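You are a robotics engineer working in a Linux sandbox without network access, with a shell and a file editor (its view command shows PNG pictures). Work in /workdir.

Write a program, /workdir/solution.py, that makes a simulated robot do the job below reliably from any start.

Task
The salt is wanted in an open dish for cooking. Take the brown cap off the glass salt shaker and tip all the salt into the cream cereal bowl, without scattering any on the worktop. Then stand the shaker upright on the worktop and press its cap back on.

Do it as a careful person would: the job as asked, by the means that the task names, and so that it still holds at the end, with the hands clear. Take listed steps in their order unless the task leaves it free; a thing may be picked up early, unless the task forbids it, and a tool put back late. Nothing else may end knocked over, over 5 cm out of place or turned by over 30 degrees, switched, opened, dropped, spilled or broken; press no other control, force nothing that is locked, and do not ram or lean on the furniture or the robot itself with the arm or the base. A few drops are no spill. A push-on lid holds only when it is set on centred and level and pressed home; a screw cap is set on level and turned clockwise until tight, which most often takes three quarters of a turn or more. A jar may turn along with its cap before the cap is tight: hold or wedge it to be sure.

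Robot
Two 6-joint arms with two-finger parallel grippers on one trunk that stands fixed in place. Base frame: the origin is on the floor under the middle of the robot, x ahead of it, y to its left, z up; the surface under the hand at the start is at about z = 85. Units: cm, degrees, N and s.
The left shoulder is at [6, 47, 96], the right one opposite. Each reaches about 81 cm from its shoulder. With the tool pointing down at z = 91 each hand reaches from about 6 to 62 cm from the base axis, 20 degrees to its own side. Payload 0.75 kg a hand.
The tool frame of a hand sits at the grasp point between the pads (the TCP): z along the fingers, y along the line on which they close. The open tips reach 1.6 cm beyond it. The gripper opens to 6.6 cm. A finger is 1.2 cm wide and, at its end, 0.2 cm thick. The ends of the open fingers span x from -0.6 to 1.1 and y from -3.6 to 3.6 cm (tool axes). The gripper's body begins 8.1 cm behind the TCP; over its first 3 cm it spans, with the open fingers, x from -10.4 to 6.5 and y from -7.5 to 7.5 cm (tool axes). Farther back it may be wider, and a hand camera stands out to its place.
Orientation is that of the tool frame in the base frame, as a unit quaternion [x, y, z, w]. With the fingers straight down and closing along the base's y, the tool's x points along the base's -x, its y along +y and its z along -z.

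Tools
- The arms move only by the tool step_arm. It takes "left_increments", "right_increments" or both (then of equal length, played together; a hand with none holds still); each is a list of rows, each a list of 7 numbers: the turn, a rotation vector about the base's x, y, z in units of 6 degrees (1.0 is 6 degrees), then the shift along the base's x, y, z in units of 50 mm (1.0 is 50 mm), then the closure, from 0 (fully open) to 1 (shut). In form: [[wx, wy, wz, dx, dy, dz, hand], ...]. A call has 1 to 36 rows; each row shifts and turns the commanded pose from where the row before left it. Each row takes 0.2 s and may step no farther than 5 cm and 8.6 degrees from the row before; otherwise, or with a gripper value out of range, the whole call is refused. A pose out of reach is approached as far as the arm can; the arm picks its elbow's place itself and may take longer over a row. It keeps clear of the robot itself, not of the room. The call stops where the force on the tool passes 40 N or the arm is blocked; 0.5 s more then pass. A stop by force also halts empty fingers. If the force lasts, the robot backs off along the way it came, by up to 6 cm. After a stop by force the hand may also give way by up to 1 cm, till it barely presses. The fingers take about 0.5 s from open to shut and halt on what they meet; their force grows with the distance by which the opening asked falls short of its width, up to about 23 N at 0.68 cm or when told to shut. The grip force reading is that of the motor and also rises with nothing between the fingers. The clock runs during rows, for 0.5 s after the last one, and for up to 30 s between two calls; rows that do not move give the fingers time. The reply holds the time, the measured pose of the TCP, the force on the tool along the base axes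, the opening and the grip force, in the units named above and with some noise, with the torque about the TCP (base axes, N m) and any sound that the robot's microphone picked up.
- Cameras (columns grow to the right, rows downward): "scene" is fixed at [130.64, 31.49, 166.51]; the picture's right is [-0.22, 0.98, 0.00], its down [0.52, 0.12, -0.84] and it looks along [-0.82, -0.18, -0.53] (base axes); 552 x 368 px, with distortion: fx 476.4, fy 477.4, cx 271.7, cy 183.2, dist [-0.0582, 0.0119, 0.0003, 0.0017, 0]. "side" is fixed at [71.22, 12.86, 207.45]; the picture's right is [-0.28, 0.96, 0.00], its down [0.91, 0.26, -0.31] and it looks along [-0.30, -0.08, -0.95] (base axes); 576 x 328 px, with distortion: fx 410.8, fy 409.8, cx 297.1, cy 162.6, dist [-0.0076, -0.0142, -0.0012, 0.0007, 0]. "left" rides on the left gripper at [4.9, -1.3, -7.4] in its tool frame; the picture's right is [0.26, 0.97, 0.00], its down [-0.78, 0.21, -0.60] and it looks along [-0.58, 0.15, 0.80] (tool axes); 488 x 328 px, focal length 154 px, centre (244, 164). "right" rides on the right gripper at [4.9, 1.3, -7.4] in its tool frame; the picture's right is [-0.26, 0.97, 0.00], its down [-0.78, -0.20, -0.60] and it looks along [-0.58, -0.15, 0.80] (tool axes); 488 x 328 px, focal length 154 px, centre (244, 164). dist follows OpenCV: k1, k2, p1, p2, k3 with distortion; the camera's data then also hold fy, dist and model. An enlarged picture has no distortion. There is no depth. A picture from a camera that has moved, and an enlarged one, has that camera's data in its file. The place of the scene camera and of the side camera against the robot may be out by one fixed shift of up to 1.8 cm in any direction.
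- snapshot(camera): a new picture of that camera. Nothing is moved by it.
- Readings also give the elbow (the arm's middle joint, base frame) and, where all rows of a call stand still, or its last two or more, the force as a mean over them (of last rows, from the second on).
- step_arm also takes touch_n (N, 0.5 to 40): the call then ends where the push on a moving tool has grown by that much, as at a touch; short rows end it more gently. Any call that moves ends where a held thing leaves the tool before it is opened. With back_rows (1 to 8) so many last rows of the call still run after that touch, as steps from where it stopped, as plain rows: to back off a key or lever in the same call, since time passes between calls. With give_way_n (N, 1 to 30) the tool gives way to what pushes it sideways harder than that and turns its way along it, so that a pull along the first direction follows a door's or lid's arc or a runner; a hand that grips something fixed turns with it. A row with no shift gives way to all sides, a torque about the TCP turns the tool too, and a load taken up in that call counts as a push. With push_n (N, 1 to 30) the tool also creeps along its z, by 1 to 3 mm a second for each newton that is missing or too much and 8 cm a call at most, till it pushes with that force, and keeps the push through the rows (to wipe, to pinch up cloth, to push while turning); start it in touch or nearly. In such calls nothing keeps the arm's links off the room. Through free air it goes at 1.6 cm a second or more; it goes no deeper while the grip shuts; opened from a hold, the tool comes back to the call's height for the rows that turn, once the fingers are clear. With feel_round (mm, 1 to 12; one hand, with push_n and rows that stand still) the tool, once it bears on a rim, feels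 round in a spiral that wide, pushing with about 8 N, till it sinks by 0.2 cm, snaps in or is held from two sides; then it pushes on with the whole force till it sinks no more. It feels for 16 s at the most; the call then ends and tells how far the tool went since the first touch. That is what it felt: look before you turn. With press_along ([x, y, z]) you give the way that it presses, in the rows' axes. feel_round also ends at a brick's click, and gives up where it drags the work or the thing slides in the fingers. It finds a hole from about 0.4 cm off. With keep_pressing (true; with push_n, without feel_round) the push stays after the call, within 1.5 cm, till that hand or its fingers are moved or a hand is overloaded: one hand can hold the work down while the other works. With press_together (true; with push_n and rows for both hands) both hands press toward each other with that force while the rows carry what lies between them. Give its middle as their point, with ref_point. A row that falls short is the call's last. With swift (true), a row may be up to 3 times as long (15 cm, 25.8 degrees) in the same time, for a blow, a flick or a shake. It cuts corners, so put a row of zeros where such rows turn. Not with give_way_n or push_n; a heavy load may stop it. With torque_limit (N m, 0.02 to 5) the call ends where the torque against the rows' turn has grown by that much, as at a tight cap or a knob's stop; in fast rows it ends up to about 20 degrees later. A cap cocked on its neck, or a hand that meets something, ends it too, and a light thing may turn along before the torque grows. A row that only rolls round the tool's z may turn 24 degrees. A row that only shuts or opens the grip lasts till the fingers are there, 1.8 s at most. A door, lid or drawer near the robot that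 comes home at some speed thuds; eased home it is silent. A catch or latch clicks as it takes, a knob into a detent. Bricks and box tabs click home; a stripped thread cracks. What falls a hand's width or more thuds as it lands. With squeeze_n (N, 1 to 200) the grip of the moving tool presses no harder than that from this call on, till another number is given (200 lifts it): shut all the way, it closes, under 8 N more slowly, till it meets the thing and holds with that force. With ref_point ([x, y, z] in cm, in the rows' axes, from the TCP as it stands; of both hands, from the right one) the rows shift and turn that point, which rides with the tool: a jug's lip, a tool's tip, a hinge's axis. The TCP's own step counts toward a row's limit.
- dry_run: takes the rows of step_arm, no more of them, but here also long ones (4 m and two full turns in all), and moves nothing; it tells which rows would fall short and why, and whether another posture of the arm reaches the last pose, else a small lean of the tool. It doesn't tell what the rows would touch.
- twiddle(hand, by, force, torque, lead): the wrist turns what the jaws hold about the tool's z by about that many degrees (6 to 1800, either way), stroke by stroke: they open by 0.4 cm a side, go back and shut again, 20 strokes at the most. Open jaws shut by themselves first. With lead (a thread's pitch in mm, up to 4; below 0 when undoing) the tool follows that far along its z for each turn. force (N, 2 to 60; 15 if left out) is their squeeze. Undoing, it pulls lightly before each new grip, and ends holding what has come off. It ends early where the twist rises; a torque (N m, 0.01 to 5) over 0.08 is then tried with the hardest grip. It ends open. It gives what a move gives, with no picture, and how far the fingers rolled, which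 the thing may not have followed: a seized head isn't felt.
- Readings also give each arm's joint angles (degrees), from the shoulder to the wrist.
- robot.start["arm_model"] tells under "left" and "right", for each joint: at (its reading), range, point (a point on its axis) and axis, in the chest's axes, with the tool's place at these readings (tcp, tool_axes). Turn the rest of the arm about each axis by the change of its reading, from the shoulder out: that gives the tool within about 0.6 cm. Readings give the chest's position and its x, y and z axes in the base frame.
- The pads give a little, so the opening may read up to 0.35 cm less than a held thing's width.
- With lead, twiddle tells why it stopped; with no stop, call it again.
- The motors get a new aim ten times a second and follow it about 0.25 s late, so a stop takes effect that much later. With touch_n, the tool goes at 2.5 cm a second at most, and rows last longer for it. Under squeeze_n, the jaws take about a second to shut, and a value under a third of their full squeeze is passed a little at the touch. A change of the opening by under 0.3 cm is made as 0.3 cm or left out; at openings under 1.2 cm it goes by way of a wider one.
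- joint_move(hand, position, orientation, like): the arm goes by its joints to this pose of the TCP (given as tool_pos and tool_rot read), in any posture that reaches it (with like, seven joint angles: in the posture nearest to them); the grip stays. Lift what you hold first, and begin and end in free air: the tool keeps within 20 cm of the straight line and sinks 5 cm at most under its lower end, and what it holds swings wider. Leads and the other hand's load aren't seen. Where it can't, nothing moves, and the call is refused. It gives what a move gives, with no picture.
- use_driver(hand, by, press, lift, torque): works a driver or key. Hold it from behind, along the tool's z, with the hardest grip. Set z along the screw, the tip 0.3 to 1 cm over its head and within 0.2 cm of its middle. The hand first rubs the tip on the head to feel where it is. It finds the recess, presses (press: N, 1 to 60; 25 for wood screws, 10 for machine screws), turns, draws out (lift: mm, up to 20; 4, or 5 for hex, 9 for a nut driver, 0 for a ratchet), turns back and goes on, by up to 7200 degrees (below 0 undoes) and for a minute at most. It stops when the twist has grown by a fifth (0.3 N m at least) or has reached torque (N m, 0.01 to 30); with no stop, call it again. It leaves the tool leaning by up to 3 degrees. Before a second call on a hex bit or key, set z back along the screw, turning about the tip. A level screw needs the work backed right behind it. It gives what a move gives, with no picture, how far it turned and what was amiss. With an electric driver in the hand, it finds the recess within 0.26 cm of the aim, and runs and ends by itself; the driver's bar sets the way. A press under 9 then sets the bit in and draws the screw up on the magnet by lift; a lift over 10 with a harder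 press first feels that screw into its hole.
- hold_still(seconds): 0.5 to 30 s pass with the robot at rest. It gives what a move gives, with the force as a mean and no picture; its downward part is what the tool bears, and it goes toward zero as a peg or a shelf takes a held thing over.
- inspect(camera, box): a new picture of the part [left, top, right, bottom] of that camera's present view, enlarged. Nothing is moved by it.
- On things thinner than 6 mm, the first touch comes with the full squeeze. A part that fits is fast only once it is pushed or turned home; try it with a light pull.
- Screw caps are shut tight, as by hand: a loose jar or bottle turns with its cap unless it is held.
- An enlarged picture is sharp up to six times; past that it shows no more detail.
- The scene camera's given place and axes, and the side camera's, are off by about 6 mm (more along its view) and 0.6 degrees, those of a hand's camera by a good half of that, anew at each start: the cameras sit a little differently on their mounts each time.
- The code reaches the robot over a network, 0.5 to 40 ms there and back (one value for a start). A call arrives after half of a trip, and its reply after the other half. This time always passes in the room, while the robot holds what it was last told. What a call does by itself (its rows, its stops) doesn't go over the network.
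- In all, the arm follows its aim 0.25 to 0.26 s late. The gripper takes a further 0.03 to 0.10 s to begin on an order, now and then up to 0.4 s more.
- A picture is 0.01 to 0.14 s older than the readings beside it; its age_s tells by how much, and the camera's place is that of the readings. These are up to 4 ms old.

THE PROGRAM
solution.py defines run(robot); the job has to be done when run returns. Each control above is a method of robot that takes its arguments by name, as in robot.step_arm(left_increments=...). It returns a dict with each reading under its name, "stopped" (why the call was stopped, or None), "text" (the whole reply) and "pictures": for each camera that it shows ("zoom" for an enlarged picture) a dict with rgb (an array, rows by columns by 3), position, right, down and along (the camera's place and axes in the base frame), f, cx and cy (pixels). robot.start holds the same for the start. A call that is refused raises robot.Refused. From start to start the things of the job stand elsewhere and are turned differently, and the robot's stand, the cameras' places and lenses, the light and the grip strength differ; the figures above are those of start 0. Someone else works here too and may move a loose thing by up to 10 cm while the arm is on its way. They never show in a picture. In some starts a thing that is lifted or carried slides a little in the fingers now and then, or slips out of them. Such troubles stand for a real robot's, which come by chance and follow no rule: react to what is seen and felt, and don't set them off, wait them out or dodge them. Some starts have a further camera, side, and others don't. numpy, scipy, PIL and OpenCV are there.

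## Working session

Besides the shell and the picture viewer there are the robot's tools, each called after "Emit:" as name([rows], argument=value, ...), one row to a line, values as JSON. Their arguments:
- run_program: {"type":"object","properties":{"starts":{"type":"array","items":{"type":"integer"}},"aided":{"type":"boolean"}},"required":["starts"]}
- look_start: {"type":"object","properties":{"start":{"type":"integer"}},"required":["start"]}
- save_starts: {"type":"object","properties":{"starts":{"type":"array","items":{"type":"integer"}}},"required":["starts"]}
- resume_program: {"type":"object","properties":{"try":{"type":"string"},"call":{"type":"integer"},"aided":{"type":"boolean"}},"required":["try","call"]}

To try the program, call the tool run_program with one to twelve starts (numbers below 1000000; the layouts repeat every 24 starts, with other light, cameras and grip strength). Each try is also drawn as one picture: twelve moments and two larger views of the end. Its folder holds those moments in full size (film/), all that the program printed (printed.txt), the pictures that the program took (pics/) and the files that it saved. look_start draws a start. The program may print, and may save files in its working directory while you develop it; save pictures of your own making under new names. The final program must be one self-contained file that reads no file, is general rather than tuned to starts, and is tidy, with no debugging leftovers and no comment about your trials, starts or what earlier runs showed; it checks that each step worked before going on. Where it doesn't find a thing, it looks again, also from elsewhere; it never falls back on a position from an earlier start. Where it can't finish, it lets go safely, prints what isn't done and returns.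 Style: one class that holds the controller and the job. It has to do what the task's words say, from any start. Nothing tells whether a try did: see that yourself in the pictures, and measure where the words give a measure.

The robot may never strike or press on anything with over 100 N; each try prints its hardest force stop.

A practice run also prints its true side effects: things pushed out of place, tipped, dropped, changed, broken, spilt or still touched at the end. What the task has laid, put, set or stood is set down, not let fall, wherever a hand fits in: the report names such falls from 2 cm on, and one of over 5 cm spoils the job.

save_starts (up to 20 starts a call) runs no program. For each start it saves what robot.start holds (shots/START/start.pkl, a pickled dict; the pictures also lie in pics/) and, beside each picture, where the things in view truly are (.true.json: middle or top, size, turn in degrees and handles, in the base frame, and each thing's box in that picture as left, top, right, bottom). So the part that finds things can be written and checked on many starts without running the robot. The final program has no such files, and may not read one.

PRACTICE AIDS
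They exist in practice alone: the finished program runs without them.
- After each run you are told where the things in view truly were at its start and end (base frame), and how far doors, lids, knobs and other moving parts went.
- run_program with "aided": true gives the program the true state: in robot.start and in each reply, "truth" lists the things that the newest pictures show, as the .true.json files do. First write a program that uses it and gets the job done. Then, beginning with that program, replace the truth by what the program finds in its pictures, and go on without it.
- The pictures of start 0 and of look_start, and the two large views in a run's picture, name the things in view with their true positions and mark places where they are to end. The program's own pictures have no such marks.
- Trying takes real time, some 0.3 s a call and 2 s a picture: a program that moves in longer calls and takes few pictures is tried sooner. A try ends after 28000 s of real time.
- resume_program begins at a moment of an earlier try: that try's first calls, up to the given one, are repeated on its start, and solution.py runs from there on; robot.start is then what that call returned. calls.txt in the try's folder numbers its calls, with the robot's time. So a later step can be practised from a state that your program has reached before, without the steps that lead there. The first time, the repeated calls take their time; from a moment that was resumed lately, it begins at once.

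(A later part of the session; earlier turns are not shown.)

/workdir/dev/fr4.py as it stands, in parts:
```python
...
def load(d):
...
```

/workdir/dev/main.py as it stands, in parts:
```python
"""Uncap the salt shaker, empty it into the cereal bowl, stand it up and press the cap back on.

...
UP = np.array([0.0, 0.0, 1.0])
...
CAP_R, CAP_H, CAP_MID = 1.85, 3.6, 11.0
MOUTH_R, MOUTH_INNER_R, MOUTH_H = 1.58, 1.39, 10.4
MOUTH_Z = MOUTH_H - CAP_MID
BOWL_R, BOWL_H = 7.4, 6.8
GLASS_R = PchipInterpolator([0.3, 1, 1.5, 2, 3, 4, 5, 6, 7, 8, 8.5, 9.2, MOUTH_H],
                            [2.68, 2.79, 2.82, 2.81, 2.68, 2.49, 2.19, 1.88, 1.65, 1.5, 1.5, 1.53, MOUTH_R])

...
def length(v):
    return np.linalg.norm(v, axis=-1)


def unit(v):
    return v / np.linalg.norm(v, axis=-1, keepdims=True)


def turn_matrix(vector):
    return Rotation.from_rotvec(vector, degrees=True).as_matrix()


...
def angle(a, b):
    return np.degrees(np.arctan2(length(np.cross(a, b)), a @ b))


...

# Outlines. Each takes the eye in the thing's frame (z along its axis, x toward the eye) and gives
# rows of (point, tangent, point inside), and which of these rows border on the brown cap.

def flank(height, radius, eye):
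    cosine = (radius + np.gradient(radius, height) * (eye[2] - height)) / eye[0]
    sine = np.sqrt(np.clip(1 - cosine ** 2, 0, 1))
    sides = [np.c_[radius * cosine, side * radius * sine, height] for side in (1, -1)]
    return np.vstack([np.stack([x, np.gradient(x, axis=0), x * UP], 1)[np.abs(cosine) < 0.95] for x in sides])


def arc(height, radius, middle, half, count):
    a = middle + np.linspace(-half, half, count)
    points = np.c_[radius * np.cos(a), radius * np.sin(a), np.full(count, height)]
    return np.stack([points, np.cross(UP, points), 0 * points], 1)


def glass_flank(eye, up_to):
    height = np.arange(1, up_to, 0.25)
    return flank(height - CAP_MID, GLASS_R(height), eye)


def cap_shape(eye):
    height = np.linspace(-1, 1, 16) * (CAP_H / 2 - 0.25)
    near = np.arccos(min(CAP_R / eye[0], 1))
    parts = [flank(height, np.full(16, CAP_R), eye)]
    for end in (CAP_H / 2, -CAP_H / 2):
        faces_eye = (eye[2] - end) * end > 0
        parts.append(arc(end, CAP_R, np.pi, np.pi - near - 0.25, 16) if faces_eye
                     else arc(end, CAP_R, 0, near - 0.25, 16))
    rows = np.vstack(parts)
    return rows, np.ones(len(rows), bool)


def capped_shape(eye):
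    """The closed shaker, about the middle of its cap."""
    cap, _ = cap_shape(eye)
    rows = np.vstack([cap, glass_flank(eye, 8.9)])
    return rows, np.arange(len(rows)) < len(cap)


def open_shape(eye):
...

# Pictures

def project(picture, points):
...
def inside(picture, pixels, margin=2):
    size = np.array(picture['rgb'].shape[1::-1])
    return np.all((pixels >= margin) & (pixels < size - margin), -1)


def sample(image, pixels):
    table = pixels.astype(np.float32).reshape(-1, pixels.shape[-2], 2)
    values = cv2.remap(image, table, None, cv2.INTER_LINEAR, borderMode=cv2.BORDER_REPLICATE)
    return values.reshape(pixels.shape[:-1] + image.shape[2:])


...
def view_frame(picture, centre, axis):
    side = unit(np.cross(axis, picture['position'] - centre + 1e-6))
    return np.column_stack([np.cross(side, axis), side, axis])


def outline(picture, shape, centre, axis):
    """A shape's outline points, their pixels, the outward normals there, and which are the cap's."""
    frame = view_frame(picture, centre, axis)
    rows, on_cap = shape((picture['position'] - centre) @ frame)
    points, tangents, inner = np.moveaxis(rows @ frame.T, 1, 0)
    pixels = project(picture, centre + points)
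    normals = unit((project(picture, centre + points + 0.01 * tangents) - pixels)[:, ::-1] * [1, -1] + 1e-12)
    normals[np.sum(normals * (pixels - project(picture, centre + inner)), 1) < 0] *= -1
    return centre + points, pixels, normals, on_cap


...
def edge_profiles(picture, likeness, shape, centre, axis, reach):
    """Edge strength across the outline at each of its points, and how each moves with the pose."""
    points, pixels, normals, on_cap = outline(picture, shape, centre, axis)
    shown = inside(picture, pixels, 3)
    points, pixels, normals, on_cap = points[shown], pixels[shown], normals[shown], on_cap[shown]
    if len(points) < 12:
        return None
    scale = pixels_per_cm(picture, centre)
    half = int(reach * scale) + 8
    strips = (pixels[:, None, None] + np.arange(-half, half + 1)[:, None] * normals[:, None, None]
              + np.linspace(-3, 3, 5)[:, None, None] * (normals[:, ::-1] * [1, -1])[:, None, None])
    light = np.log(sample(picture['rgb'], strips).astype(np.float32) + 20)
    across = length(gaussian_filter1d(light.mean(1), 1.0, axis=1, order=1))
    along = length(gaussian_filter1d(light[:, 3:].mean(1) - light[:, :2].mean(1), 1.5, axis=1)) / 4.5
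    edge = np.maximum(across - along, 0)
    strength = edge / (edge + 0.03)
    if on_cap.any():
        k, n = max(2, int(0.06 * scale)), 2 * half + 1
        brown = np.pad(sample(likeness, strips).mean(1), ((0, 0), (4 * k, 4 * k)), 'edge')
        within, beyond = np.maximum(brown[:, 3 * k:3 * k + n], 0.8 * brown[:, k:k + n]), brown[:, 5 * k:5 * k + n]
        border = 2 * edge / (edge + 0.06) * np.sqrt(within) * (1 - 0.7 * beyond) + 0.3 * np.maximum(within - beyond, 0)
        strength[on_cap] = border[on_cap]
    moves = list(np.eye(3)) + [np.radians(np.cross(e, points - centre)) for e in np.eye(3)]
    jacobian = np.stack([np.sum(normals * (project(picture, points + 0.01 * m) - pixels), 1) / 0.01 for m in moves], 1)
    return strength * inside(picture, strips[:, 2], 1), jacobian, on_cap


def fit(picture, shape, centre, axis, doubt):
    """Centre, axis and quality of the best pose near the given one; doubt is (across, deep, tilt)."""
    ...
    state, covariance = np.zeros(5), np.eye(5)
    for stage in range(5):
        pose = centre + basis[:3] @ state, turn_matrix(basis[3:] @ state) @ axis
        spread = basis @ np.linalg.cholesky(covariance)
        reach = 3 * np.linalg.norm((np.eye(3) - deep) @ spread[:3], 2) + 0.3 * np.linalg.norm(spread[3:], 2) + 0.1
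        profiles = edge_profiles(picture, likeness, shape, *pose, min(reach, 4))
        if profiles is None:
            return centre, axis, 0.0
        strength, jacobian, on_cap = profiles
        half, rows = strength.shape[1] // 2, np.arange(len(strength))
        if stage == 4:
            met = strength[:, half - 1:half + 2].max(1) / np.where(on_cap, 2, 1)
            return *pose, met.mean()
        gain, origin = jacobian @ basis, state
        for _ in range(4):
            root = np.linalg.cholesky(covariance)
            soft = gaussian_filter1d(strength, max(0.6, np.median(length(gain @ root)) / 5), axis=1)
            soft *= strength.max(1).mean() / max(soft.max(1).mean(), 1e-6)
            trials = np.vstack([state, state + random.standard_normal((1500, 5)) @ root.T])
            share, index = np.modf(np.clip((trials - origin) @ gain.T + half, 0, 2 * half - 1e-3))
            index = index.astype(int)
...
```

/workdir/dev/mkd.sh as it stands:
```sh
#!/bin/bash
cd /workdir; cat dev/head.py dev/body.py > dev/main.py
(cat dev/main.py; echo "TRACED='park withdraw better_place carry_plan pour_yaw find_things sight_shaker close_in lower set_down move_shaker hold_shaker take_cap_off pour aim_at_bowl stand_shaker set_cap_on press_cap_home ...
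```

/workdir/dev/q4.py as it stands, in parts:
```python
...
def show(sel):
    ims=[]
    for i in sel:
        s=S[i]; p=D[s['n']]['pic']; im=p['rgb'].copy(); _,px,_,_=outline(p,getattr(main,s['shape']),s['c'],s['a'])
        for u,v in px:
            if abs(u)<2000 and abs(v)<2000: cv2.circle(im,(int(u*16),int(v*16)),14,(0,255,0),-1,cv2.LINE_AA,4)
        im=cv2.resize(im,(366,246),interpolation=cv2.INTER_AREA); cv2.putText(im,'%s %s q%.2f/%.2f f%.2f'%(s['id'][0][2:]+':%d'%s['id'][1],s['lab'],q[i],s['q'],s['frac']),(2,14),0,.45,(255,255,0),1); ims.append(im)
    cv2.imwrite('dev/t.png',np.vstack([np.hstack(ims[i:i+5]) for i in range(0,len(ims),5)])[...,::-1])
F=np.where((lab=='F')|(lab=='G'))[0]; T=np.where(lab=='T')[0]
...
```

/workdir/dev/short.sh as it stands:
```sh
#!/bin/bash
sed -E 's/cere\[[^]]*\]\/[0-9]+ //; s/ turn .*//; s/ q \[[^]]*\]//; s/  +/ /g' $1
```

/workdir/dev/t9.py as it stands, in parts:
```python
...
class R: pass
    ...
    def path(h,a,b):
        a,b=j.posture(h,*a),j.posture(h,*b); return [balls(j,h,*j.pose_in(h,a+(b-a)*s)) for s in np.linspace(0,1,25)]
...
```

```bash
cd /workdir/dev; cp head.py head_v2.py; python3 - <<'E'
s=open('head.py').read()
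old=s[s.index("# Outlines. Each takes"):s.index("# Pictures")]
new='''# Outlines. Each takes the eye in the thing's frame (z along its axis, x toward the eye) and gives
# the outline's parts. A part has rows of (point, tangent, point inside); the brown cap comes first.

def flanks(height, radius, eye):
    cosine = (radius + np.gradient(radius, height) * (eye[2] - height)) / eye[0]
    sine = np.sqrt(np.clip(1 - cosine ** 2, 0, 1))
    sides = [np.c_[radius * cosine, side * radius * sine, height] for side in (1, -1)]
    return [np.stack([x, np.gradient(x, axis=0), x * UP], 1)[np.abs(cosine) < 0.95] for x in sides]


def arc(height, radius, middle, half, count):
    a = middle + np.linspace(-half, half, count)
    points = np.c_[radius * np.cos(a), radius * np.sin(a), np.full(count, height)]
    return np.stack([points, np.cross(UP, points), 0 * points], 1)


def glass_flanks(eye, up_to):
    height = np.arange(1, up_to, 0.25)
    return flanks(height - CAP_MID, GLASS_R(height), eye)


def cap_shape(eye):
    height = np.linspace(-1, 1, 16) * (CAP_H / 2 - 0.25)
    near = np.arccos(min(CAP_R / eye[0], 1))
    parts = flanks(height, np.full(16, CAP_R), eye)
    for end in (CAP_H / 2, -CAP_H / 2):
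        faces_eye = (eye[2] - end) * end > 0
        parts.append(arc(end, CAP_R, np.pi, np.pi - near - 0.25, 16) if faces_eye
                     else arc(end, CAP_R, 0, near - 0.25, 16))
    return [np.vstack(parts)]


def capped_shape(eye):
    """The closed shaker, about the middle of its cap."""
    return cap_shape(eye) + glass_flanks(eye, 8.9)


def open_shape(eye):
    """The open shaker, about the place for the middle of its cap."""
    rims = [arc(MOUTH_Z, MOUTH_R, 0, 1.2, 24)]
    if eye[2] - MOUTH_Z > 0.12 * eye[0]:
        rims = [arc(MOUTH_Z, radius, 0, 3.07, 44) for radius in (MOUTH_R, MOUTH_INNER_R)]
    return [NO_CAP, np.vstack(rims)] + glass_flanks(eye, MOUTH_H - 0.2)


def rim_shape(eye):
    """The bowl's rim, about its middle."""
    return [NO_CAP, arc(0, BOWL_R, 0, 3.1, 80)]


'''
s=s.replace(old,new)
s=s.replace("BOWL_R, BOWL_H = 7.4, 6.8\n","BOWL_R, BOWL_H = 7.4, 6.8\nNO_CAP = np.zeros((0, 3, 3))\n")
s=s.replace('''the outward normals there, and which are the cap's."""
    frame = view_frame(picture, centre, axis)
    rows, on_cap = shape((picture['position'] - centre) @ frame)
    points, tangents, inner = np.moveaxis(rows @ frame.T, 1, 0)''','''the outward normals there, and the part of each."""
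    frame = view_frame(picture, centre, axis)
    parts = shape((picture['position'] - centre) @ frame)
    points, tangents, inner = np.moveaxis(np.vstack(parts) @ frame.T, 1, 0)''')
s=s.replace("    return centre + points, pixels, normals, on_cap\n","    return centre + points, pixels, normals, np.repeat(np.arange(len(parts)), [len(part) for part in parts])\n")
s=s.replace('''    points, pixels, normals, on_cap = outline(picture, shape, centre, axis)
    shown = inside(picture, pixels, 3)
    points, pixels, normals, on_cap = points[shown], pixels[shown], normals[shown], on_cap[shown]
''','''    points, pixels, normals, part = outline(picture, shape, centre, axis)
    shown = inside(picture, pixels, 3)
    points, pixels, normals, part = points[shown], pixels[shown], normals[shown], part[shown]
''')
s=s.replace('''    across = length(gaussian_filter1d(light.mean(1), 1.0, axis=1, order=1))
''','''    across, shading = (length(gaussian_filter1d(light.mean(1), blur, axis=1, order=1)) for blur in (1.0, 3.5))
''')
s=s.replace('''    strength = edge / (edge + 0.03)
    if on_cap.any():''','''    sharp = np.maximum(edge - shading, 0)
    strength, on_cap = sharp / (sharp + 0.01), part == 0
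    if on_cap.any():''')
s=s.replace("jacobian, on_cap\n\n\ndef fit","jacobian, part\n\n\ndef fit")
s=s.replace("        strength, jacobian, on_cap = profiles","        strength, jacobian, part = profiles")
s=s.replace('''            met = strength[:, half - 1:half + 2].max(1) / np.where(on_cap, 2, 1)
            return *pose, met.mean()''','''            met = strength[:, half - 1:half + 2].max(1) / np.where(part == 0, 2, 1)
            weakest = min([met.mean()] + [met[part == i].mean() for i in (1, 2, 3) if np.sum(part == i) >= 4])
            return *pose, (met.mean() + weakest) / 2''')
open('head.py','w').write(s)
E
cp main.py main_old.py; ./mkd.sh; cd ..; cat > dev/q6.py <<'E'
import sys,pickle; sys.path.insert(0,'dev')
import main, main_old; from main import *
np.set_printoptions(precision=2,suppress=True,linewidth=200)
A=pickle.load(open('/tmp/ds.pkl','rb')); D=[f for f in A if f['hand']]
S=pickle.load(open('/tmp/S.pkl','rb')); rng=np.random.default_rng(1)
for shape in ('open_shape','capped_shape','cap_shape'):
    R=[];conv=[]; G=[]
    for k,s in enumerate([s for s in S if s['shape']==shape and s['lab'] in 'TF']):
        f=D[s['n']]; p=f['pic']
        if s['lab']=='F': G.append(fit(p,getattr(main,shape),f['centre'],f['axis'],f['doubt'])[2]); continue
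        if k%2: continue
        c,a,q=fit(p,getattr(main,shape),f['centre'],f['axis'],f['doubt']); R.append((q,length(c-s['c']),angle(a,s['a'])))
        if q<0.48 or R[-1][1]>.5: print('  ',s['id'],np.array(R[-1]),s['q'].round(2))
        w=rng.uniform(0,6.28); r=rng.uniform(1.0,2.6); c0=s['c']+r*(np.cos(w)*p['right']+np.sin(w)*p['down'])+rng.normal()*.6*p['along']
        a0=turn_matrix(rng.normal(size=3)*2)@s['a']; row=[r]
        for m in(main_old,main):
            c2,a2,q2=m.fit(p,getattr(m,shape),c0,a0,(0.8,0.9,3)); ok=length(c2-s['c'])<.6; row.append(ok)
        if not ok and length(np.cross(c2-s['c'],unit(s['c']-p['position'])))>.6: G.append(q2)
        conv.append(row)
    R=np.array(R); conv=np.array(conv)
    print(shape,'T q',np.percentile(R[:,0],[0,1,5,50]),'diff',np.percentile(R[:,1:],[50,90,99],axis=0).T,'F',np.percentile(G,[50,90,95,99,100]))
    print(' conv',[conv[(conv[:,0]>a)&(conv[:,0]<a+.4),1:].mean(0) for a in(1,1.4,1.8,2.2)],flush=True)
for name,L in(('rim',[f for f in D if f['shape']=='rim_shape']),('fixed',[f for f in A if not f['hand']][::2])):
    R=[]
    for f in L:
        c,a,q=fit(f['pic'],getattr(main,f['shape']),f['centre'],f['axis'],f['doubt']); R.append((f['out'][2],q,length(c-f['out'][0])))
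    R=np.array(R); print(name); print(R[np.argsort(R[:,0])][::max(1,len(R)//36)].T)
E
OMP_NUM_THREADS=1 OPENBLAS_NUM_THREADS=1 timeout 570 python3 dev/q6.py
```

```text
   ('026_start7', 34) [0.61 0.51 0.68] 0.69
   ('026_start7', 102) [0.57 1.24 9.58] 0.59
   ('027_start15', 84) [0.76 0.92 2.45] 0.78
   ('027_start21', 77) [0.42 0.04 0.33] 0.78
   ('027_start22', 45) [0.31 0.26 1.06] 0.59
open_shape T q [0.31 0.5  0.6  0.77] diff [[0.04 0.12 0.43]
 [0.2  0.75 2.93]] F [0.25 0.37 0.42 0.48 0.53]
 conv [array([0.87, 0.87]), array([0.74, 0.65]), array([0.57, 0.69]), array([0.52, 0.49])]
   ('025_start17', 10) [0.45 0.02 0.14] 0.59
   ('025_start17', 12) [0.44 0.03 0.05] 0.64
   ('026_start7', 11) [0.56 0.71 1.12] 0.57
   ('026_start7', 20) [0.63 0.59 7.31] 0.61
   ('026_start7', 26) [0.44 0.02 0.57] 0.65
   ('026_start8', 22) [0.47 0.01 0.21] 0.63
   ('027_start16', 10) [0.44 0.01 0.16] 0.61
   ('027_start20', 106) [0.47 0.01 0.35] 0.6
capped_shape T q [0.44 0.45 0.51 0.66] diff [[0.01 0.04 0.33]
 [0.13 0.55 2.91]] F [0.3  0.44 0.47 0.5  0.51]
 conv [array([0.97, 0.94]), array([0.97, 0.96]), array([0.85, 0.83]), array([0.69, 0.71])]
cap_shape T q [0.5  0.52 0.54 0.6 ] diff [[0. 0. 0.]
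 [0. 0. 0.]] F [0.22 0.25 0.26 0.32 0.35]
 conv [array([1., 1.]), array([1., 1.]), array([0.67, 0.67]), array([0.55, 0.55])]
rim
[[0.4  0.43 0.44 0.45 0.45 0.47 0.47 0.48 0.48 0.5  0.5  0.51 0.54 0.54 0.54 0.55 0.55 0.55 0.57 0.57 0.58 0.59 0.59 0.6  0.6  0.61 0.63 0.66 0.68 0.7  0.7  0.7  0.7  0.7  0.71 0.73 0.73 0.76]
 [0.44 0.53 0.37 0.41 0.49 0.35 0.4  0.43 0.47 0.42 0.55 0.45 0.53 0.45 0.56 0.53 0.58 0.6  0.6  0.37 0.58 0.62 0.57 0.56 0.51 0.59 0.66 0.66 0.7  0.63 0.64 0.71 0.72 0.67 0.72 0.63 0.83 0.62]
 [1.13 2.25 0.08 1.24 3.5  1.8  0.19 2.33 1.07 0.34 0.36 0.36 0.47 0.11 0.04 0.02 0.87 0.69 0.86 1.74 0.05 0.02 0.04 0.57 2.37 0.07 0.38 0.46 0.03 0.33 1.83 0.06 0.04 0.62 0.08 1.14 0.03 1.17]]
fixed
[[0.2  0.24 0.27 0.31 0.32 0.35 0.36 0.37 0.39 0.44 0.44 0.45 0.46 0.5  0.54 0.55 0.56 0.57 0.58 0.59 0.59 0.6  0.62 0.62 0.62 0.65 0.66 0.68 0.7  0.71 0.71 0.71 0.72 0.74 0.75 0.76 0.78]
 [0.12 0.15 0.28 0.27 0.21 0.26 0.23 0.17 0.33 0.41 0.38 0.33 0.35 0.25 0.48 0.47 0.51 0.47 0.49 0.45 0.56 0.31 0.56 0.56 0.59 0.57 0.48 0.62 0.69 0.68 0.69 0.72 0.72 0.67 0.56 0.77 0.46]
 [0.94 0.06 0.01 0.29 0.26 0.84 0.15 0.05 0.02 0.72 0.2  0.07 0.02 0.06 0.04 0.03 0.01 0.03 0.01 0.01 0.01 0.02 0.01 0.   0.02 0.01 0.1  0.   0.02 0.03 0.03 0.01 0.01 0.01 0.02 0.02 0.01]]
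```

```bash
cd /workdir; python3 - <<'E'
s=open('dev/head.py').read()
s=s.replace('''            weakest = min([met.mean()] + [met[part == i].mean() for i in (1, 2, 3) if np.sum(part == i) >= 4])
            return *pose, (met.mean() + weakest) / 2''','''            parts = [met[part == i].mean() for i in (1, 2, 3) if np.sum(part == i) >= 8 and part[0] > 0]
            return *pose, (met.mean() + min(parts, default=met.mean())) / 2''')
open('dev/head.py','w').write(s)
E
dev/mkd.sh; cat > dev/q7.py <<'E'
import sys,pickle; sys.path.insert(0,'dev')
import main, main_old; from main import *
np.set_printoptions(precision=2,suppress=True,linewidth=200)
L=[f for f in pickle.load(open('/tmp/ds.pkl','rb')) if f['shape']=='rim_shape']
pickle.dump(L,open('/tmp/rims.pkl','wb'))
ims=[]
for f in L:
    p=f['pic']; c,a,q=fit(p,rim_shape,f['centre'],f['axis'],f['doubt']); c0,a0,q0=f['out']
    t=[t for t in f['truth'] if t['name']=='cereal bowl']; t=np.array(t[0]['centre'])+[0,0,3.4] if t else np.zeros(3)
    print(f['id'],'old',c0-t,'%.2f'%q0,'new',c-t,'%.2f'%q,'exp',f['centre']-t)
    if length(c-c0)>1 and f['id'][0]>'026':
        im=p['rgb'].copy(); im=cv2.resize(im,None,fx=2,fy=2,interpolation=cv2.INTER_CUBIC)
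        for cc,aa,col in((c,a,(0,255,0)),(c0,a0,(255,0,0))):
            px=outline(p,rim_shape,cc,aa)[1]*2+.5
            for u,v in px: cv2.circle(im,(int(u*16),int(v*16)),14,col,-1,cv2.LINE_AA,4)
        m=np.clip(px.mean(0).astype(int)-[230,190],0,[976-460,656-380]); im=im[m[1]:m[1]+380,m[0]:m[0]+460].copy()
        cv2.putText(im,str(f['id']),(2,14),0,.5,(255,255,0),1); ims.append(im)
ims=ims[:8]
while len(ims)%4: ims.append(0*ims[0])
cv2.imwrite('dev/t.png',np.vstack([np.hstack(ims[i:i+4]) for i in range(0,len(ims),4)])[...,::-1])
E
python3 dev/q7.py
```

```text
('025_start0', 32) old [-0.31  0.29  0.47] 0.70 new [-0.57  0.22  0.66] 0.63 exp [-0.87  0.13  0.54]
('025_start0', 34) old [-0.26  0.19  0.45] 0.55 new [-1.01 -0.04  0.84] 0.58 exp [-0.31  0.29  0.47]
('025_start1', 41) old [ 0.73 -0.93  0.98] 0.57 new [ 1.41 -0.69  0.5 ] 0.60 exp [ 0.57 -0.49  0.78]
('025_start1', 43) old [ 1.7  -1.32  3.34] 0.43 new [0.49 0.39 4.15] 0.53 exp [ 0.73 -0.93  0.98]
('025_start1', 45) old [ 3.27 -1.53  5.7 ] 0.44 new [ 3.33 -1.49  5.7 ] 0.37 exp [ 1.7  -1.32  3.34]
('025_start1', 47) old [ 4.95 -1.43  7.91] 0.47 new [ 3.83 -2.74  7.38] 0.35 exp [ 3.27 -1.53  5.7 ]
('025_start17', 18) old [ 1.57 -1.44 -0.07] 0.71 new [ 1.52 -1.47 -0.02] 0.72 exp [ 2.05 -1.05  0.79]
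('025_start17', 20) old [ 2.42 -1.75  2.62] 0.50 new [ 2.15 -1.83  2.42] 0.42 exp [ 1.57 -1.44 -0.07]
('025_start17', 22) old [ 2.97 -1.98  5.03] 0.54 new [ 2.92 -1.94  4.94] 0.45 exp [ 2.42 -1.75  2.62]
('025_start4', 39) old [ 0.74 -0.13  0.91] 0.58 new [ 0.7  -0.15  0.94] 0.58 exp [ 0.23 -0.18  0.75]
('025_start4', 41) old [ 2.43 -0.6   3.74] 0.45 new [0.82 0.03 0.7 ] 0.49 exp [ 0.74 -0.13  0.91]
('025_start4', 43) old [ 4.49 -0.31  6.25] 0.45 new [ 3.72 -1.25  6.44] 0.41 exp [ 2.43 -0.6   3.74]
('025_start4', 45) old [6.83 0.08 8.58] 0.40 new [5.8  0.1  9.05] 0.44 exp [ 4.49 -0.31  6.25]
('025_start5', 22) old [-1.3   2.1   0.76] 0.59 new [-1.28  2.08  0.73] 0.57 exp [-1.43  1.38  0.24]
('025_start5', 24) old [-1.05  2.51  4.21] 0.48 new [-1.22  1.47  4.03] 0.47 exp [-1.3   2.1   0.76]
('025_start5', 26) old [-1.05  3.54  7.9 ] 0.47 new [-0.96  3.67  7.8 ] 0.40 exp [-1.05  2.51  4.21]
('025_start5', 28) old [-1.14  4.57 10.91] 0.51 new [-1.43  4.37 10.8 ] 0.45 exp [-1.05  3.54  7.9 ]
('026_start1', 29) old [ 1.75 -0.74  0.32] 0.61 new [ 1.7  -0.72  0.36] 0.59 exp [ 0.88 -0.35  0.67]
('026_start10', 22) old [-0.39  2.05  2.07] 0.54 new [-0.76  1.96  2.33] 0.53 exp [-0.97  0.71  0.59]
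('026_start11', 16) old [0.77 0.22 0.77] 0.54 new [0.79 0.22 0.73] 0.56 exp [ 0.32 -0.34  0.34]
('026_start12', 30) old [-0.5  -0.73 -0.91] 0.48 new [-2.05  0.04  0.65] 0.43 exp [-1.74  0.58 -0.28]
('026_start4', 29) old [1.47 0.05 0.91] 0.60 new [ 0.99 -0.17  1.12] 0.56 exp [ 0.6  -0.34  0.86]
('026_start5', 27) old [-1.16  1.99  0.53] 0.73 new [-1.16  1.97  0.53] 0.83 exp [-1.64  2.18 -0.05]
('026_start6', 35) old [-0.84  1.22  0.65] 0.50 new [-0.67  1.19  0.33] 0.55 exp [-1.2   0.56  0.2 ]
('026_start7', 32) old [ 0.72 -0.24  0.07] 0.55 new [ 0.74 -0.23  0.07] 0.53 exp [ 0.84 -0.68  0.09]
('026_start8', 31) old [-0.26  0.78  0.58] 0.68 new [-0.24  0.79  0.55] 0.70 exp [-0.24  0.72  0.32]
('026_start9', 29) old [ 2.02 -0.3  -0.3 ] 0.70 new [ 2.63 -0.3  -0.41] 0.67 exp [0.53 0.24 0.62]
('027_start14', 18) old [ 2.52 -2.45  1.02] 0.63 new [ 2.86 -2.37  0.87] 0.66 exp [ 0.74 -0.86 -0.12]
('027_start15', 18) old [ 2.28 -3.97 -0.58] 0.60 new [ 0.26 -3.51  0.56] 0.51 exp [ 1.06 -1.67 -0.26]
('027_start16', 19) old [ 4.53 -4.11  0.22] 0.57 new [ 3.1  -3.43  0.93] 0.37 exp [ 2.07 -2.38 -0.15]
('027_start18', 33) old [-0.91  0.91 -0.79] 0.55 new [-1.48  0.62 -0.53] 0.60 exp [-0.75 -0.28 -0.49]
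('027_start19', 17) old [-0.43  2.67 -1.12] 0.70 new [-2.01  2.45 -0.21] 0.64 exp [-2.15  1.88 -0.61]
('027_start2', 51) old [-0.96 -0.34 -0.14] 0.59 new [-0.97 -0.34 -0.16] 0.62 exp [-0.37 -0.57 -0.11]
('027_start20', 20) old [ 2.85 -0.95 -0.47] 0.76 new [ 2.14 -0.82  0.45] 0.62 exp [1.51 0.3  1.2 ]
('027_start21', 21) old [ 0.95 -1.26 -0.12] 0.73 new [ 2.01 -1.16 -0.52] 0.63 exp [ 2.22 -1.65  0.51]
('027_start22', 34) old [ 0.45 -0.01  0.41] 0.66 new [0.89 0.08 0.29] 0.66 exp [0.63 1.62 0.43]
('027_start23', 32) old [-1.1   0.67  0.19] 0.70 new [-1.08  0.69  0.17] 0.72 exp [-1.29  1.07  0.02]
('027_start3', 31) old [ 1.73 -1.12  0.46] 0.70 new [ 1.7  -1.16  0.49] 0.71 exp [ 1.84 -1.36  0.66]
```

View /workdir/dev/t.png

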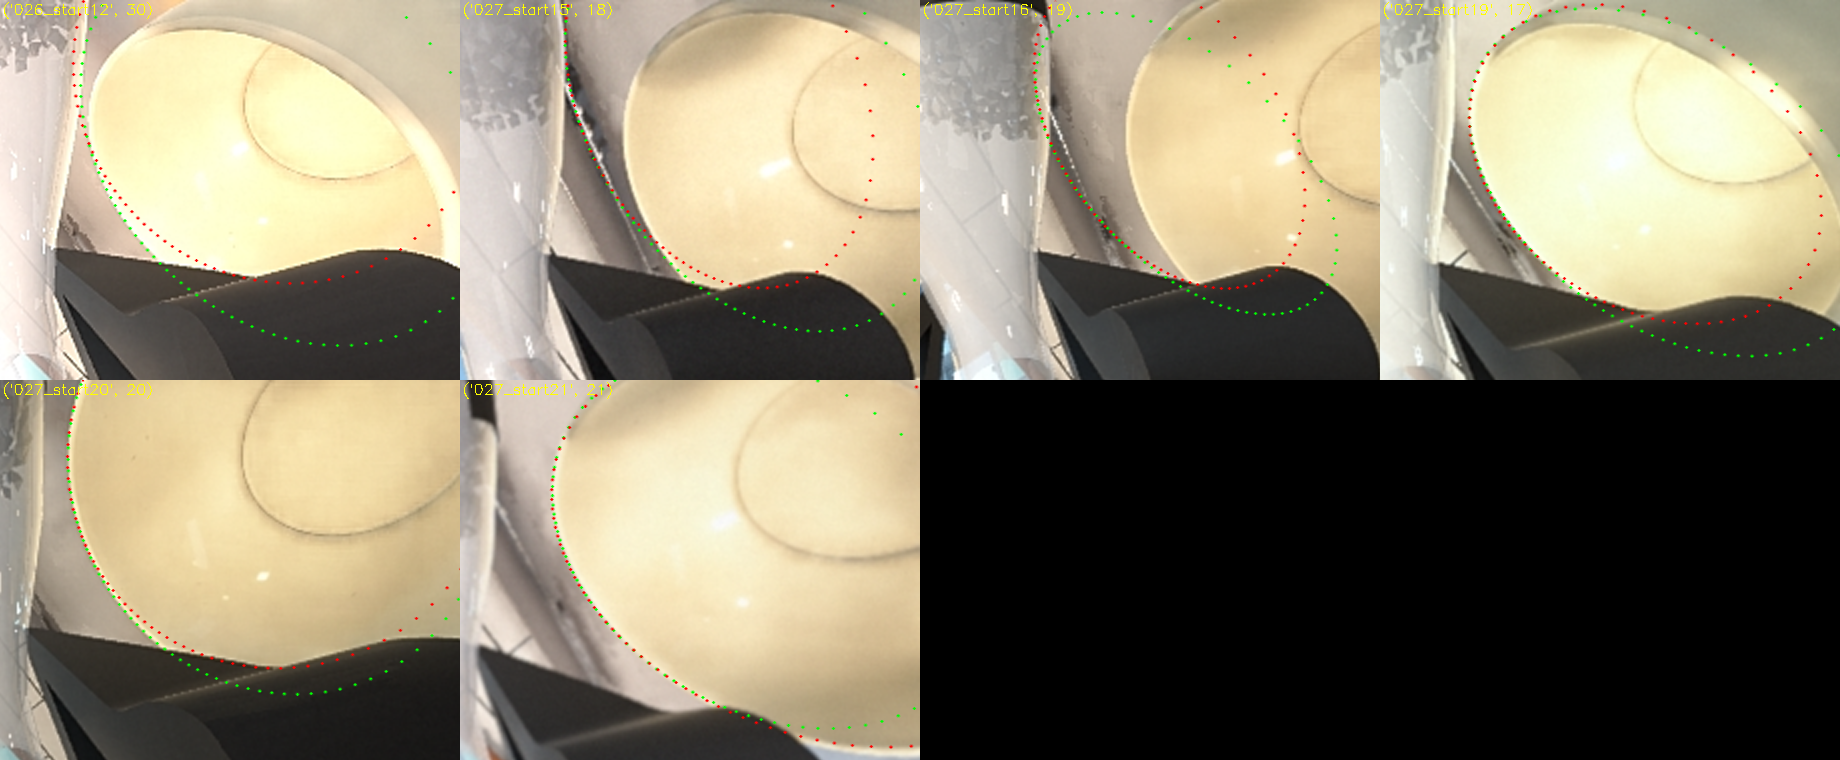

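```bash
cd /workdir; cat > dev/q8.py <<'E'
import sys,pickle; sys.path.insert(0,'dev')
from main import *
np.set_printoptions(precision=1,suppress=True,linewidth=200)
A=pickle.load(open('/tmp/ds.pkl','rb')); I={f['id']:f for f in A}
for f in A:
    if f['shape']!='rim_shape' or f['id'][0]<'026': continue
    r,i=f['id']; t=[t for t in f['truth'] if t['name']=='cereal bowl']; b=np.array(t[0]['centre'])+[0,0,3.4]
    s=''
    for j in (i-1,i+1,i+2,i+3,i+4):
        g=I.get((r,j))
        if not g or g['shape']!='open_shape': continue
        T=[t for t in g['truth'] if t['name']=='salt shaker']
        if not T: continue
        c,a,q=g['out']; err=(c-5.8*a)-np.array(T[0]['centre'])
        if j==i-1: e0=err
        if T[0]['tilt']>80 and j>i and angle(a,UP)<120: e1=err; s+=' e85 %s'%err
        if angle(a,UP)>150: s+=' e180 %s'%err; e2=err; break
    print(r[4:].ljust(8),'e65',e0,s,' | miss rim',(f['out'][0]-b-e1),' miss exp',(f['centre']-b-e1), 'q %.2f'%f['out'][2])
E
python3 dev/q8.py
```

```text
Traceback (most recent call last):
  File "/workdir/dev/q8.py", line 18, in <module>
    print(r[4:].ljust(8),'e65',e0,s,' | miss rim',(f['out'][0]-b-e1),' miss exp',(f['centre']-b-e1), 'q %.2f'%f['out'][2])
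                                                                 ^^
NameError: name 'e1' is not defined. Did you mean: 'e0'?
```

```bash
cd /workdir; dev/short.sh runs/027_start16/log.txt | awk '/> pour/{p=1} /> stand_shaker/{p=0} p' | cut -c1-200; grep FIT runs/027_start16/log.txt | sed -n 19,23p
```

```text
 57.3 > pour
 57.3 #70 step r n=7 [ 50.79 8.98 101.09] F [-2. 0. -9.] w 3.21
 59.4 #71 step r n=1 [ 50.35 8.84 102.38] F [14. 20. -7.] w 3.21
 60.2 #73 FIT17 open_shape [ 50.87 8.54 105.35] [ 5.1 -5.5] d [-0.1 -0.1 -0.21] q 0.74 | salt[49.5, 10.3, 99.6]/1 lid[51.3, 21.1, 101.7]/5
 60.2 > aim_at_bowl
 60.2 #74 SCAN rim_shape 0.84 [ 55.5 -14. ] 0.38 [37.7 17.1] 0.35 [45.7 8. ] | salt[49.5, 10.3, 99.6]/1 lid[51.3, 21.1, 101.7]/5
 60.2 #75 SCAN rim_shape 0.85 [ 53.8 -16.8] 0.37 [33.1 0.7] 0.34 [ 79.3 -43.8] | salt[49.5, 10.3, 99.6]/1 lid[51.3, 21.1, 101.7]/5
 60.2 > pour_yaw [ 58.27 -15.88 91.65]
 60.2 = pour_yaw 0.0
 60.2 #76 step r n=25 [ 54.09 -20.42 101.87] F [4. 6. 1.] w 3.19
 66.8 #77 step r n=1 [ 54.03 -20.05 100.95] F [-11. -12. -0.] w 3.19
 67.6 #79 FIT18 open_shape [ 53.87 -17.41 102.3 ] [-6.2 50.8] d [-0.07 -0.01 -0.12] q 0.74 | salt[54.4, -20.6, 100.8]/69 lid[51.3, 21.2, 101.8]/5
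 67.6 #79 FIT19 rim_shape [ 60.73 -17.61 92.02] [-2.2 -0.7] d [ 2.47 -1.73 0.38] q 0.57 | salt[54.4, -20.6, 100.8]/69 lid[51.3, 21.2, 101.8]/5
 67.6 #80 step r n=5 [ 61.17 -22.68 99.18] F [-16. -9. 0.] w 3.19
 69.4 #81 SCAN rim_shape 0.60 [ 55.5 -13.7] 0.37 [ 28.9 -25.6] 0.34 [ 37.7 -19.3] | salt[61.7, -23.2, 99.8]/88 lid[51.3, 21.2, 101.8]/5
 69.4 #82 SCAN rim_shape 0.83 [ 53.8 -16.8] 0.45 [ 51.3 -35.7] 0.36 [ 46.8 -35.4] | salt[61.8, -23.2, 99.8]/88 lid[51.3, 21.2, 101.8]/5
 69.4 = aim_at_bowl (array([ 60.73, -17.61, 92.02]), 0.0)
 69.4 #84 FIT20 open_shape [ 60.73 -19.85 99.6 ] [-10.6 55.6] d [-0.07 -0.08 -0.03] q 0.81 | salt[61.8, -23.2, 99.8]/88 lid[51.3, 21.2, 101.8]/5
 69.4 #85 step r n=31 [ 61.31 -17.3 103.88] F [-15. -12. 0.] w 3.19
 77.0 #86 hold r n=0 [ 61.33 -17.21 103.95] F [-11. -10. 1.] w 3.19
 80.1 #88 FIT21 open_shape [ 60.38 -17.33 101.08] [-20.7 -1.4] d [-0.06 -0.09 -0.12] q 0.71 | salt[61.7, -14.6, 107.4]/162 lid[51.2, 21.2, 101.9]/5
 80.1 #89 step r n=27 [ 60.64 -17.89 102.68] F [-1. -2. -9.] w 3.19
  67.6      #79 FIT18 open_shape [ 53.87 -17.41 102.3 ] [-6.2 50.8] d [-0.07 -0.01 -0.12] q 0.74 | salt[54.4, -20.6, 100.8]/69 cere[56.2, -13.5, 88.4]/0 lid[51.3, 21.2, 101.8]/5
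  67.6      #79 FIT19 rim_shape [ 60.73 -17.61  92.02] [-2.2 -0.7] d [ 2.47 -1.73  0.38] q 0.57 | salt[54.4, -20.6, 100.8]/69 cere[56.2, -13.5, 88.4]/0 lid[51.3, 21.2, 101.8]/5
  69.4     #84 FIT20 open_shape [ 60.73 -19.85  99.6 ] [-10.6  55.6] d [-0.07 -0.08 -0.03] q 0.81 | salt[61.8, -23.2, 99.8]/88 cere[56.2, -13.5, 88.4]/0 lid[51.3, 21.2, 101.8]/5
  80.1     #88 FIT21 open_shape [ 60.38 -17.33 101.08] [-20.7  -1.4] d [-0.06 -0.09 -0.12] q 0.71 | salt[61.7, -14.6, 107.4]/162 cere[56.2, -13.5, 88.4]/0 lid[51.2, 21.2, 101.9]/5
  86.2     #91 FIT22 open_shape [ 61.14 -17.91 105.69] [7.7 0.7] d [ 0.02 -0.15  0.03] q 0.73 | salt[60.3, -16.5, 100.7]/9 cere[56.2, -13.5, 88.4]/0 lid[51.2, 21.3, 102.0]/5
```

```bash
cd /workdir; cat > dev/q8.py <<'E'
import sys,pickle; sys.path.insert(0,'dev')
from main import *
np.set_printoptions(precision=1,suppress=True,linewidth=200,sign=' ',floatmode='fixed')
A=pickle.load(open('/tmp/ds.pkl','rb')); I={f['id']:f for f in A}
for f in A:
    if f['shape']!='rim_shape' or f['id'][0]<'026': continue
    r,i=f['id']; t=[t for t in f['truth'] if t['name']=='cereal bowl']; b=np.array(t[0]['centre'])+[0,0,3.4]
    E=[]
    for j in (i-1,i+1,i+2,i+3,i+4):
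        g=I.get((r,j))
        if not g or g['shape']!='open_shape': continue
        T=[t for t in g['truth'] if t['name']=='salt shaker']
        if not T: continue
        c,a,q=g['out']; err=(c-5.8*a)-np.array(T[0]['centre']); E.append(err)
        if angle(a,UP)>150: break
    e=np.mean(E[-2:],0)
    print(r[4:].ljust(8),*E[-3:],' | miss rim',(f['out'][0]-b-e),' miss exp',(f['centre']-b-e), 'q %.2f'%f['out'][2])
E
python3 dev/q8.py
```

```text
start1   [ 0.9 -0.5  0.7] [ 1.0 -0.5  0.7] [ 0.8 -0.5  0.6]  | miss rim [ 0.9 -0.2 -0.3]  miss exp [ 0.0  0.2  0.0] q 0.61
start10  [ 0.3  1.9  1.4] [ 0.0  2.1  1.4] [-0.4  2.0  0.9]  | miss rim [-0.2 -0.0  0.9]  miss exp [-0.8 -1.3 -0.5] q 0.54
start11  [ 0.6  0.2  0.4] [ 0.6  0.3  0.4] [ 0.4  0.2  0.3]  | miss rim [ 0.3 -0.0  0.4]  miss exp [-0.2 -0.6 -0.0] q 0.54
start12  [-0.5  1.6  0.1] [-0.7  1.5 -0.0] [-1.0  1.7 -0.3]  | miss rim [ 0.3 -2.3 -0.7]  miss exp [-0.9 -1.0 -0.1] q 0.48
start4   [ 1.0  0.1  0.9] [ 0.8  0.1  0.8] [ 0.7 -0.1  0.7]  | miss rim [ 0.7  0.1  0.2]  miss exp [-0.1 -0.3  0.1] q 0.60
start5   [-0.7  2.0  0.5] [-1.5  1.7  0.3] [-1.4  1.6  0.3]  | miss rim [ 0.3  0.4  0.2]  miss exp [-0.2  0.5 -0.3] q 0.73
start6   [-0.3  1.3  0.2] [-0.5  1.2  0.1] [-0.7  1.2  0.1]  | miss rim [-0.3  0.1  0.5]  miss exp [-0.6 -0.6  0.1] q 0.50
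start7   [ 0.6  0.0  0.2] [ 0.4 -0.1  0.1] [ 0.6 -0.1 -0.3]  | miss rim [ 0.2 -0.1  0.1]  miss exp [ 0.3 -0.5  0.2] q 0.55
start8   [ 0.0  1.1  0.6] [ 0.1  1.2  0.6] [-0.2  1.4  0.1]  | miss rim [-0.2 -0.5  0.2]  miss exp [-0.2 -0.6 -0.0] q 0.68
start9   [ 0.6  0.2  0.8] [ 0.6  0.4  0.8] [ 0.5  0.8  0.4]  | miss rim [ 1.5 -0.9 -0.9]  miss exp [ 0.0 -0.3 -0.0] q 0.70
start14  [-0.1 -0.4 -0.5] [-0.1 -0.5 -0.5] [ 0.2 -0.5 -0.8]  | miss rim [ 2.5 -2.0  1.7]  miss exp [ 0.7 -0.4  0.5] q 0.63
start15  [-0.4 -1.0 -0.8] [-0.5 -1.0 -0.8] [-0.1 -1.3 -0.9]  | miss rim [ 2.6 -2.8  0.3]  miss exp [ 1.4 -0.5  0.6] q 0.60
start16  [ 0.1 -2.0 -1.1] [ 0.0 -2.3 -1.1] [ 0.8 -2.6 -0.9]  | miss rim [ 4.1 -1.7  1.2]  miss exp [ 1.7  0.1  0.8] q 0.57
start18  [-0.7  0.5 -0.6] [-0.7  0.4 -0.7] [-0.5  0.3 -0.6]  | miss rim [-0.3  0.5 -0.2]  miss exp [-0.2 -0.6  0.2] q 0.55
start19  [-1.1  2.5 -0.1] [-1.2  2.3 -0.2] [-1.4  2.6 -0.1]  | miss rim [ 0.8  0.2 -1.0]  miss exp [-0.9 -0.6 -0.5] q 0.70
start2   [-0.2  0.2 -0.1] [-0.2  0.2 -0.1] [-0.2  0.5 -0.3]  | miss rim [-0.7 -0.7  0.1]  miss exp [-0.1 -0.9  0.1] q 0.59
start20  [ 0.9 -0.8  0.6] [ 1.0 -0.5  0.7] [ 0.8 -0.7  0.4]  | miss rim [ 2.0 -0.3 -1.0]  miss exp [ 0.6  0.9  0.6] q 0.76
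start21  [ 0.7 -1.3 -0.0] [ 0.3 -1.7 -0.1] [ 0.8 -1.3 -0.2]  | miss rim [ 0.4  0.3  0.0]  miss exp [ 1.7 -0.1  0.6] q 0.73
start22  [ 0.6  0.6  0.9] [ 0.6  0.9  1.0] [ 0.1  1.0  0.7]  | miss rim [ 0.1 -1.0 -0.4]  miss exp [ 0.3  0.7 -0.4] q 0.66
start23  [-0.5  1.3  0.6] [-0.5  1.4  0.5] [-0.9  1.7  0.1]  | miss rim [-0.4 -0.9 -0.1]  miss exp [-0.6 -0.5 -0.3] q 0.70
start3   [ 1.2 -1.0  0.4] [ 1.2 -0.9  0.5] [ 1.3 -0.9 -0.1]  | miss rim [ 0.4 -0.2  0.2]  miss exp [ 0.5 -0.4  0.4] q 0.70
```

```bash
cd /workdir; cat > dev/q9.py <<'E'
import re,glob,numpy as np
T=[];F=[]
for d in sorted(glob.glob('runs/02[5-7]_*')):
    for l in open(d+'/log.txt'):
        if 'SCAN rim' not in l: continue
        m=re.findall(r'(\d\.\d\d) \[\s*(\S+)\s+([-\d.]+)\s*\]',l.split('|')[0]); b=re.search(r'cere\[([-\d.]+), ([-\d.]+)',l)
        if not b: continue
        b=np.array(b.groups(),float); t=0;f=0
        for s,x,y in m:
            if np.hypot(float(x)-b[0],float(y)-b[1])<5.5: t=max(t,float(s))
            else: f=max(f,float(s))
        T.append((t,d[5:],l.split()[0]));F.append((f,d[5:]))
print(len(T),sorted(T)[:25]);print(sorted(F)[-15:])
E
python3 dev/q9.py; cat > dev/q10.py <<'E'
import sys,pickle; sys.path.insert(0,'dev')
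from main import *
A=pickle.load(open('/tmp/ds.pkl','rb')); I={f['id']:f for f in A}
rows=[]
for f in A:
    if f['shape']!='rim_shape' or f['id'][0]<'026': continue
    r,i=f['id']; G=[I.get((r,j)) for j in range(i-2,i+6)]; G=[g for g in G if g and g['shape']=='open_shape']
    k=[n for n,g in enumerate(G) if angle(g['out'][1],UP)>150][0]
    ims=[]
    for g in (G[0],G[k-1],G[k],G[k+1]):
        p=g['pic']; c,a,q=g['out']; fr=view_frame(p,c,a)
        y,z=np.meshgrid(np.linspace(-3.2,3.2,90),np.linspace(11,0,155))
        ims.append(sample(p['rgb'],project(p,c+y[...,None]*fr[:,1]+(z[...,None]-CAP_MID)*a)))
    rows.append(np.hstack(ims+[np.zeros((155,10,3),np.uint8)]))
while len(rows)%5: rows.append(0*rows[0])
cv2.imwrite('dev/t.png',np.vstack([np.hstack(rows[i:i+5]) for i in range(0,len(rows),5)])[...,::-1])
E
python3 dev/q10.py
```

```text
368 [(0, '026_start6', '93.1'), (0.43, '025_start6', '53.1'), (0.43, '026_start6', '54.3'), (0.45, '027_start14', '83.0'), (0.47, '027_start16', '86.2'), (0.48, '026_start5', '93.7'), (0.52, '027_start2', '233.6'), (0.53, '026_start12', '107.4'), (0.53, '027_start19', '57.3'), (0.53, '027_start19', '74.2'), (0.53, '027_start19', '74.2'), (0.53, '027_start23', '106.1'), (0.54, '026_start1', '126.2'), (0.54, '027_start3', '113.6'), (0.55, '026_start9', '110.6'), (0.55, '027_start15', '70.4'), (0.56, '026_start1', '109.8'), (0.57, '026_start12', '124.1'), (0.57, '027_start2', '217.0'), (0.57, '027_start20', '76.9'), (0.58, '026_start1', '126.2'), (0.58, '026_start12', '124.1'), (0.58, '027_start21', '62.8'), (0.59, '026_start4', '102.2'), (0.59, '026_start5', '110.3')]
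[(0.5, '026_start1'), (0.5, '026_start7'), (0.5, '027_start19'), (0.5, '027_start19'), (0.51, '025_start1'), (0.51, '026_start1'), (0.51, '026_start1'), (0.51, '026_start1'), (0.51, '027_start20'), (0.52, '025_start1'), (0.52, '025_start1'), (0.52, '025_start1'), (0.52, '026_start1'), (0.52, '026_start1'), (0.52, '027_start19')]
```

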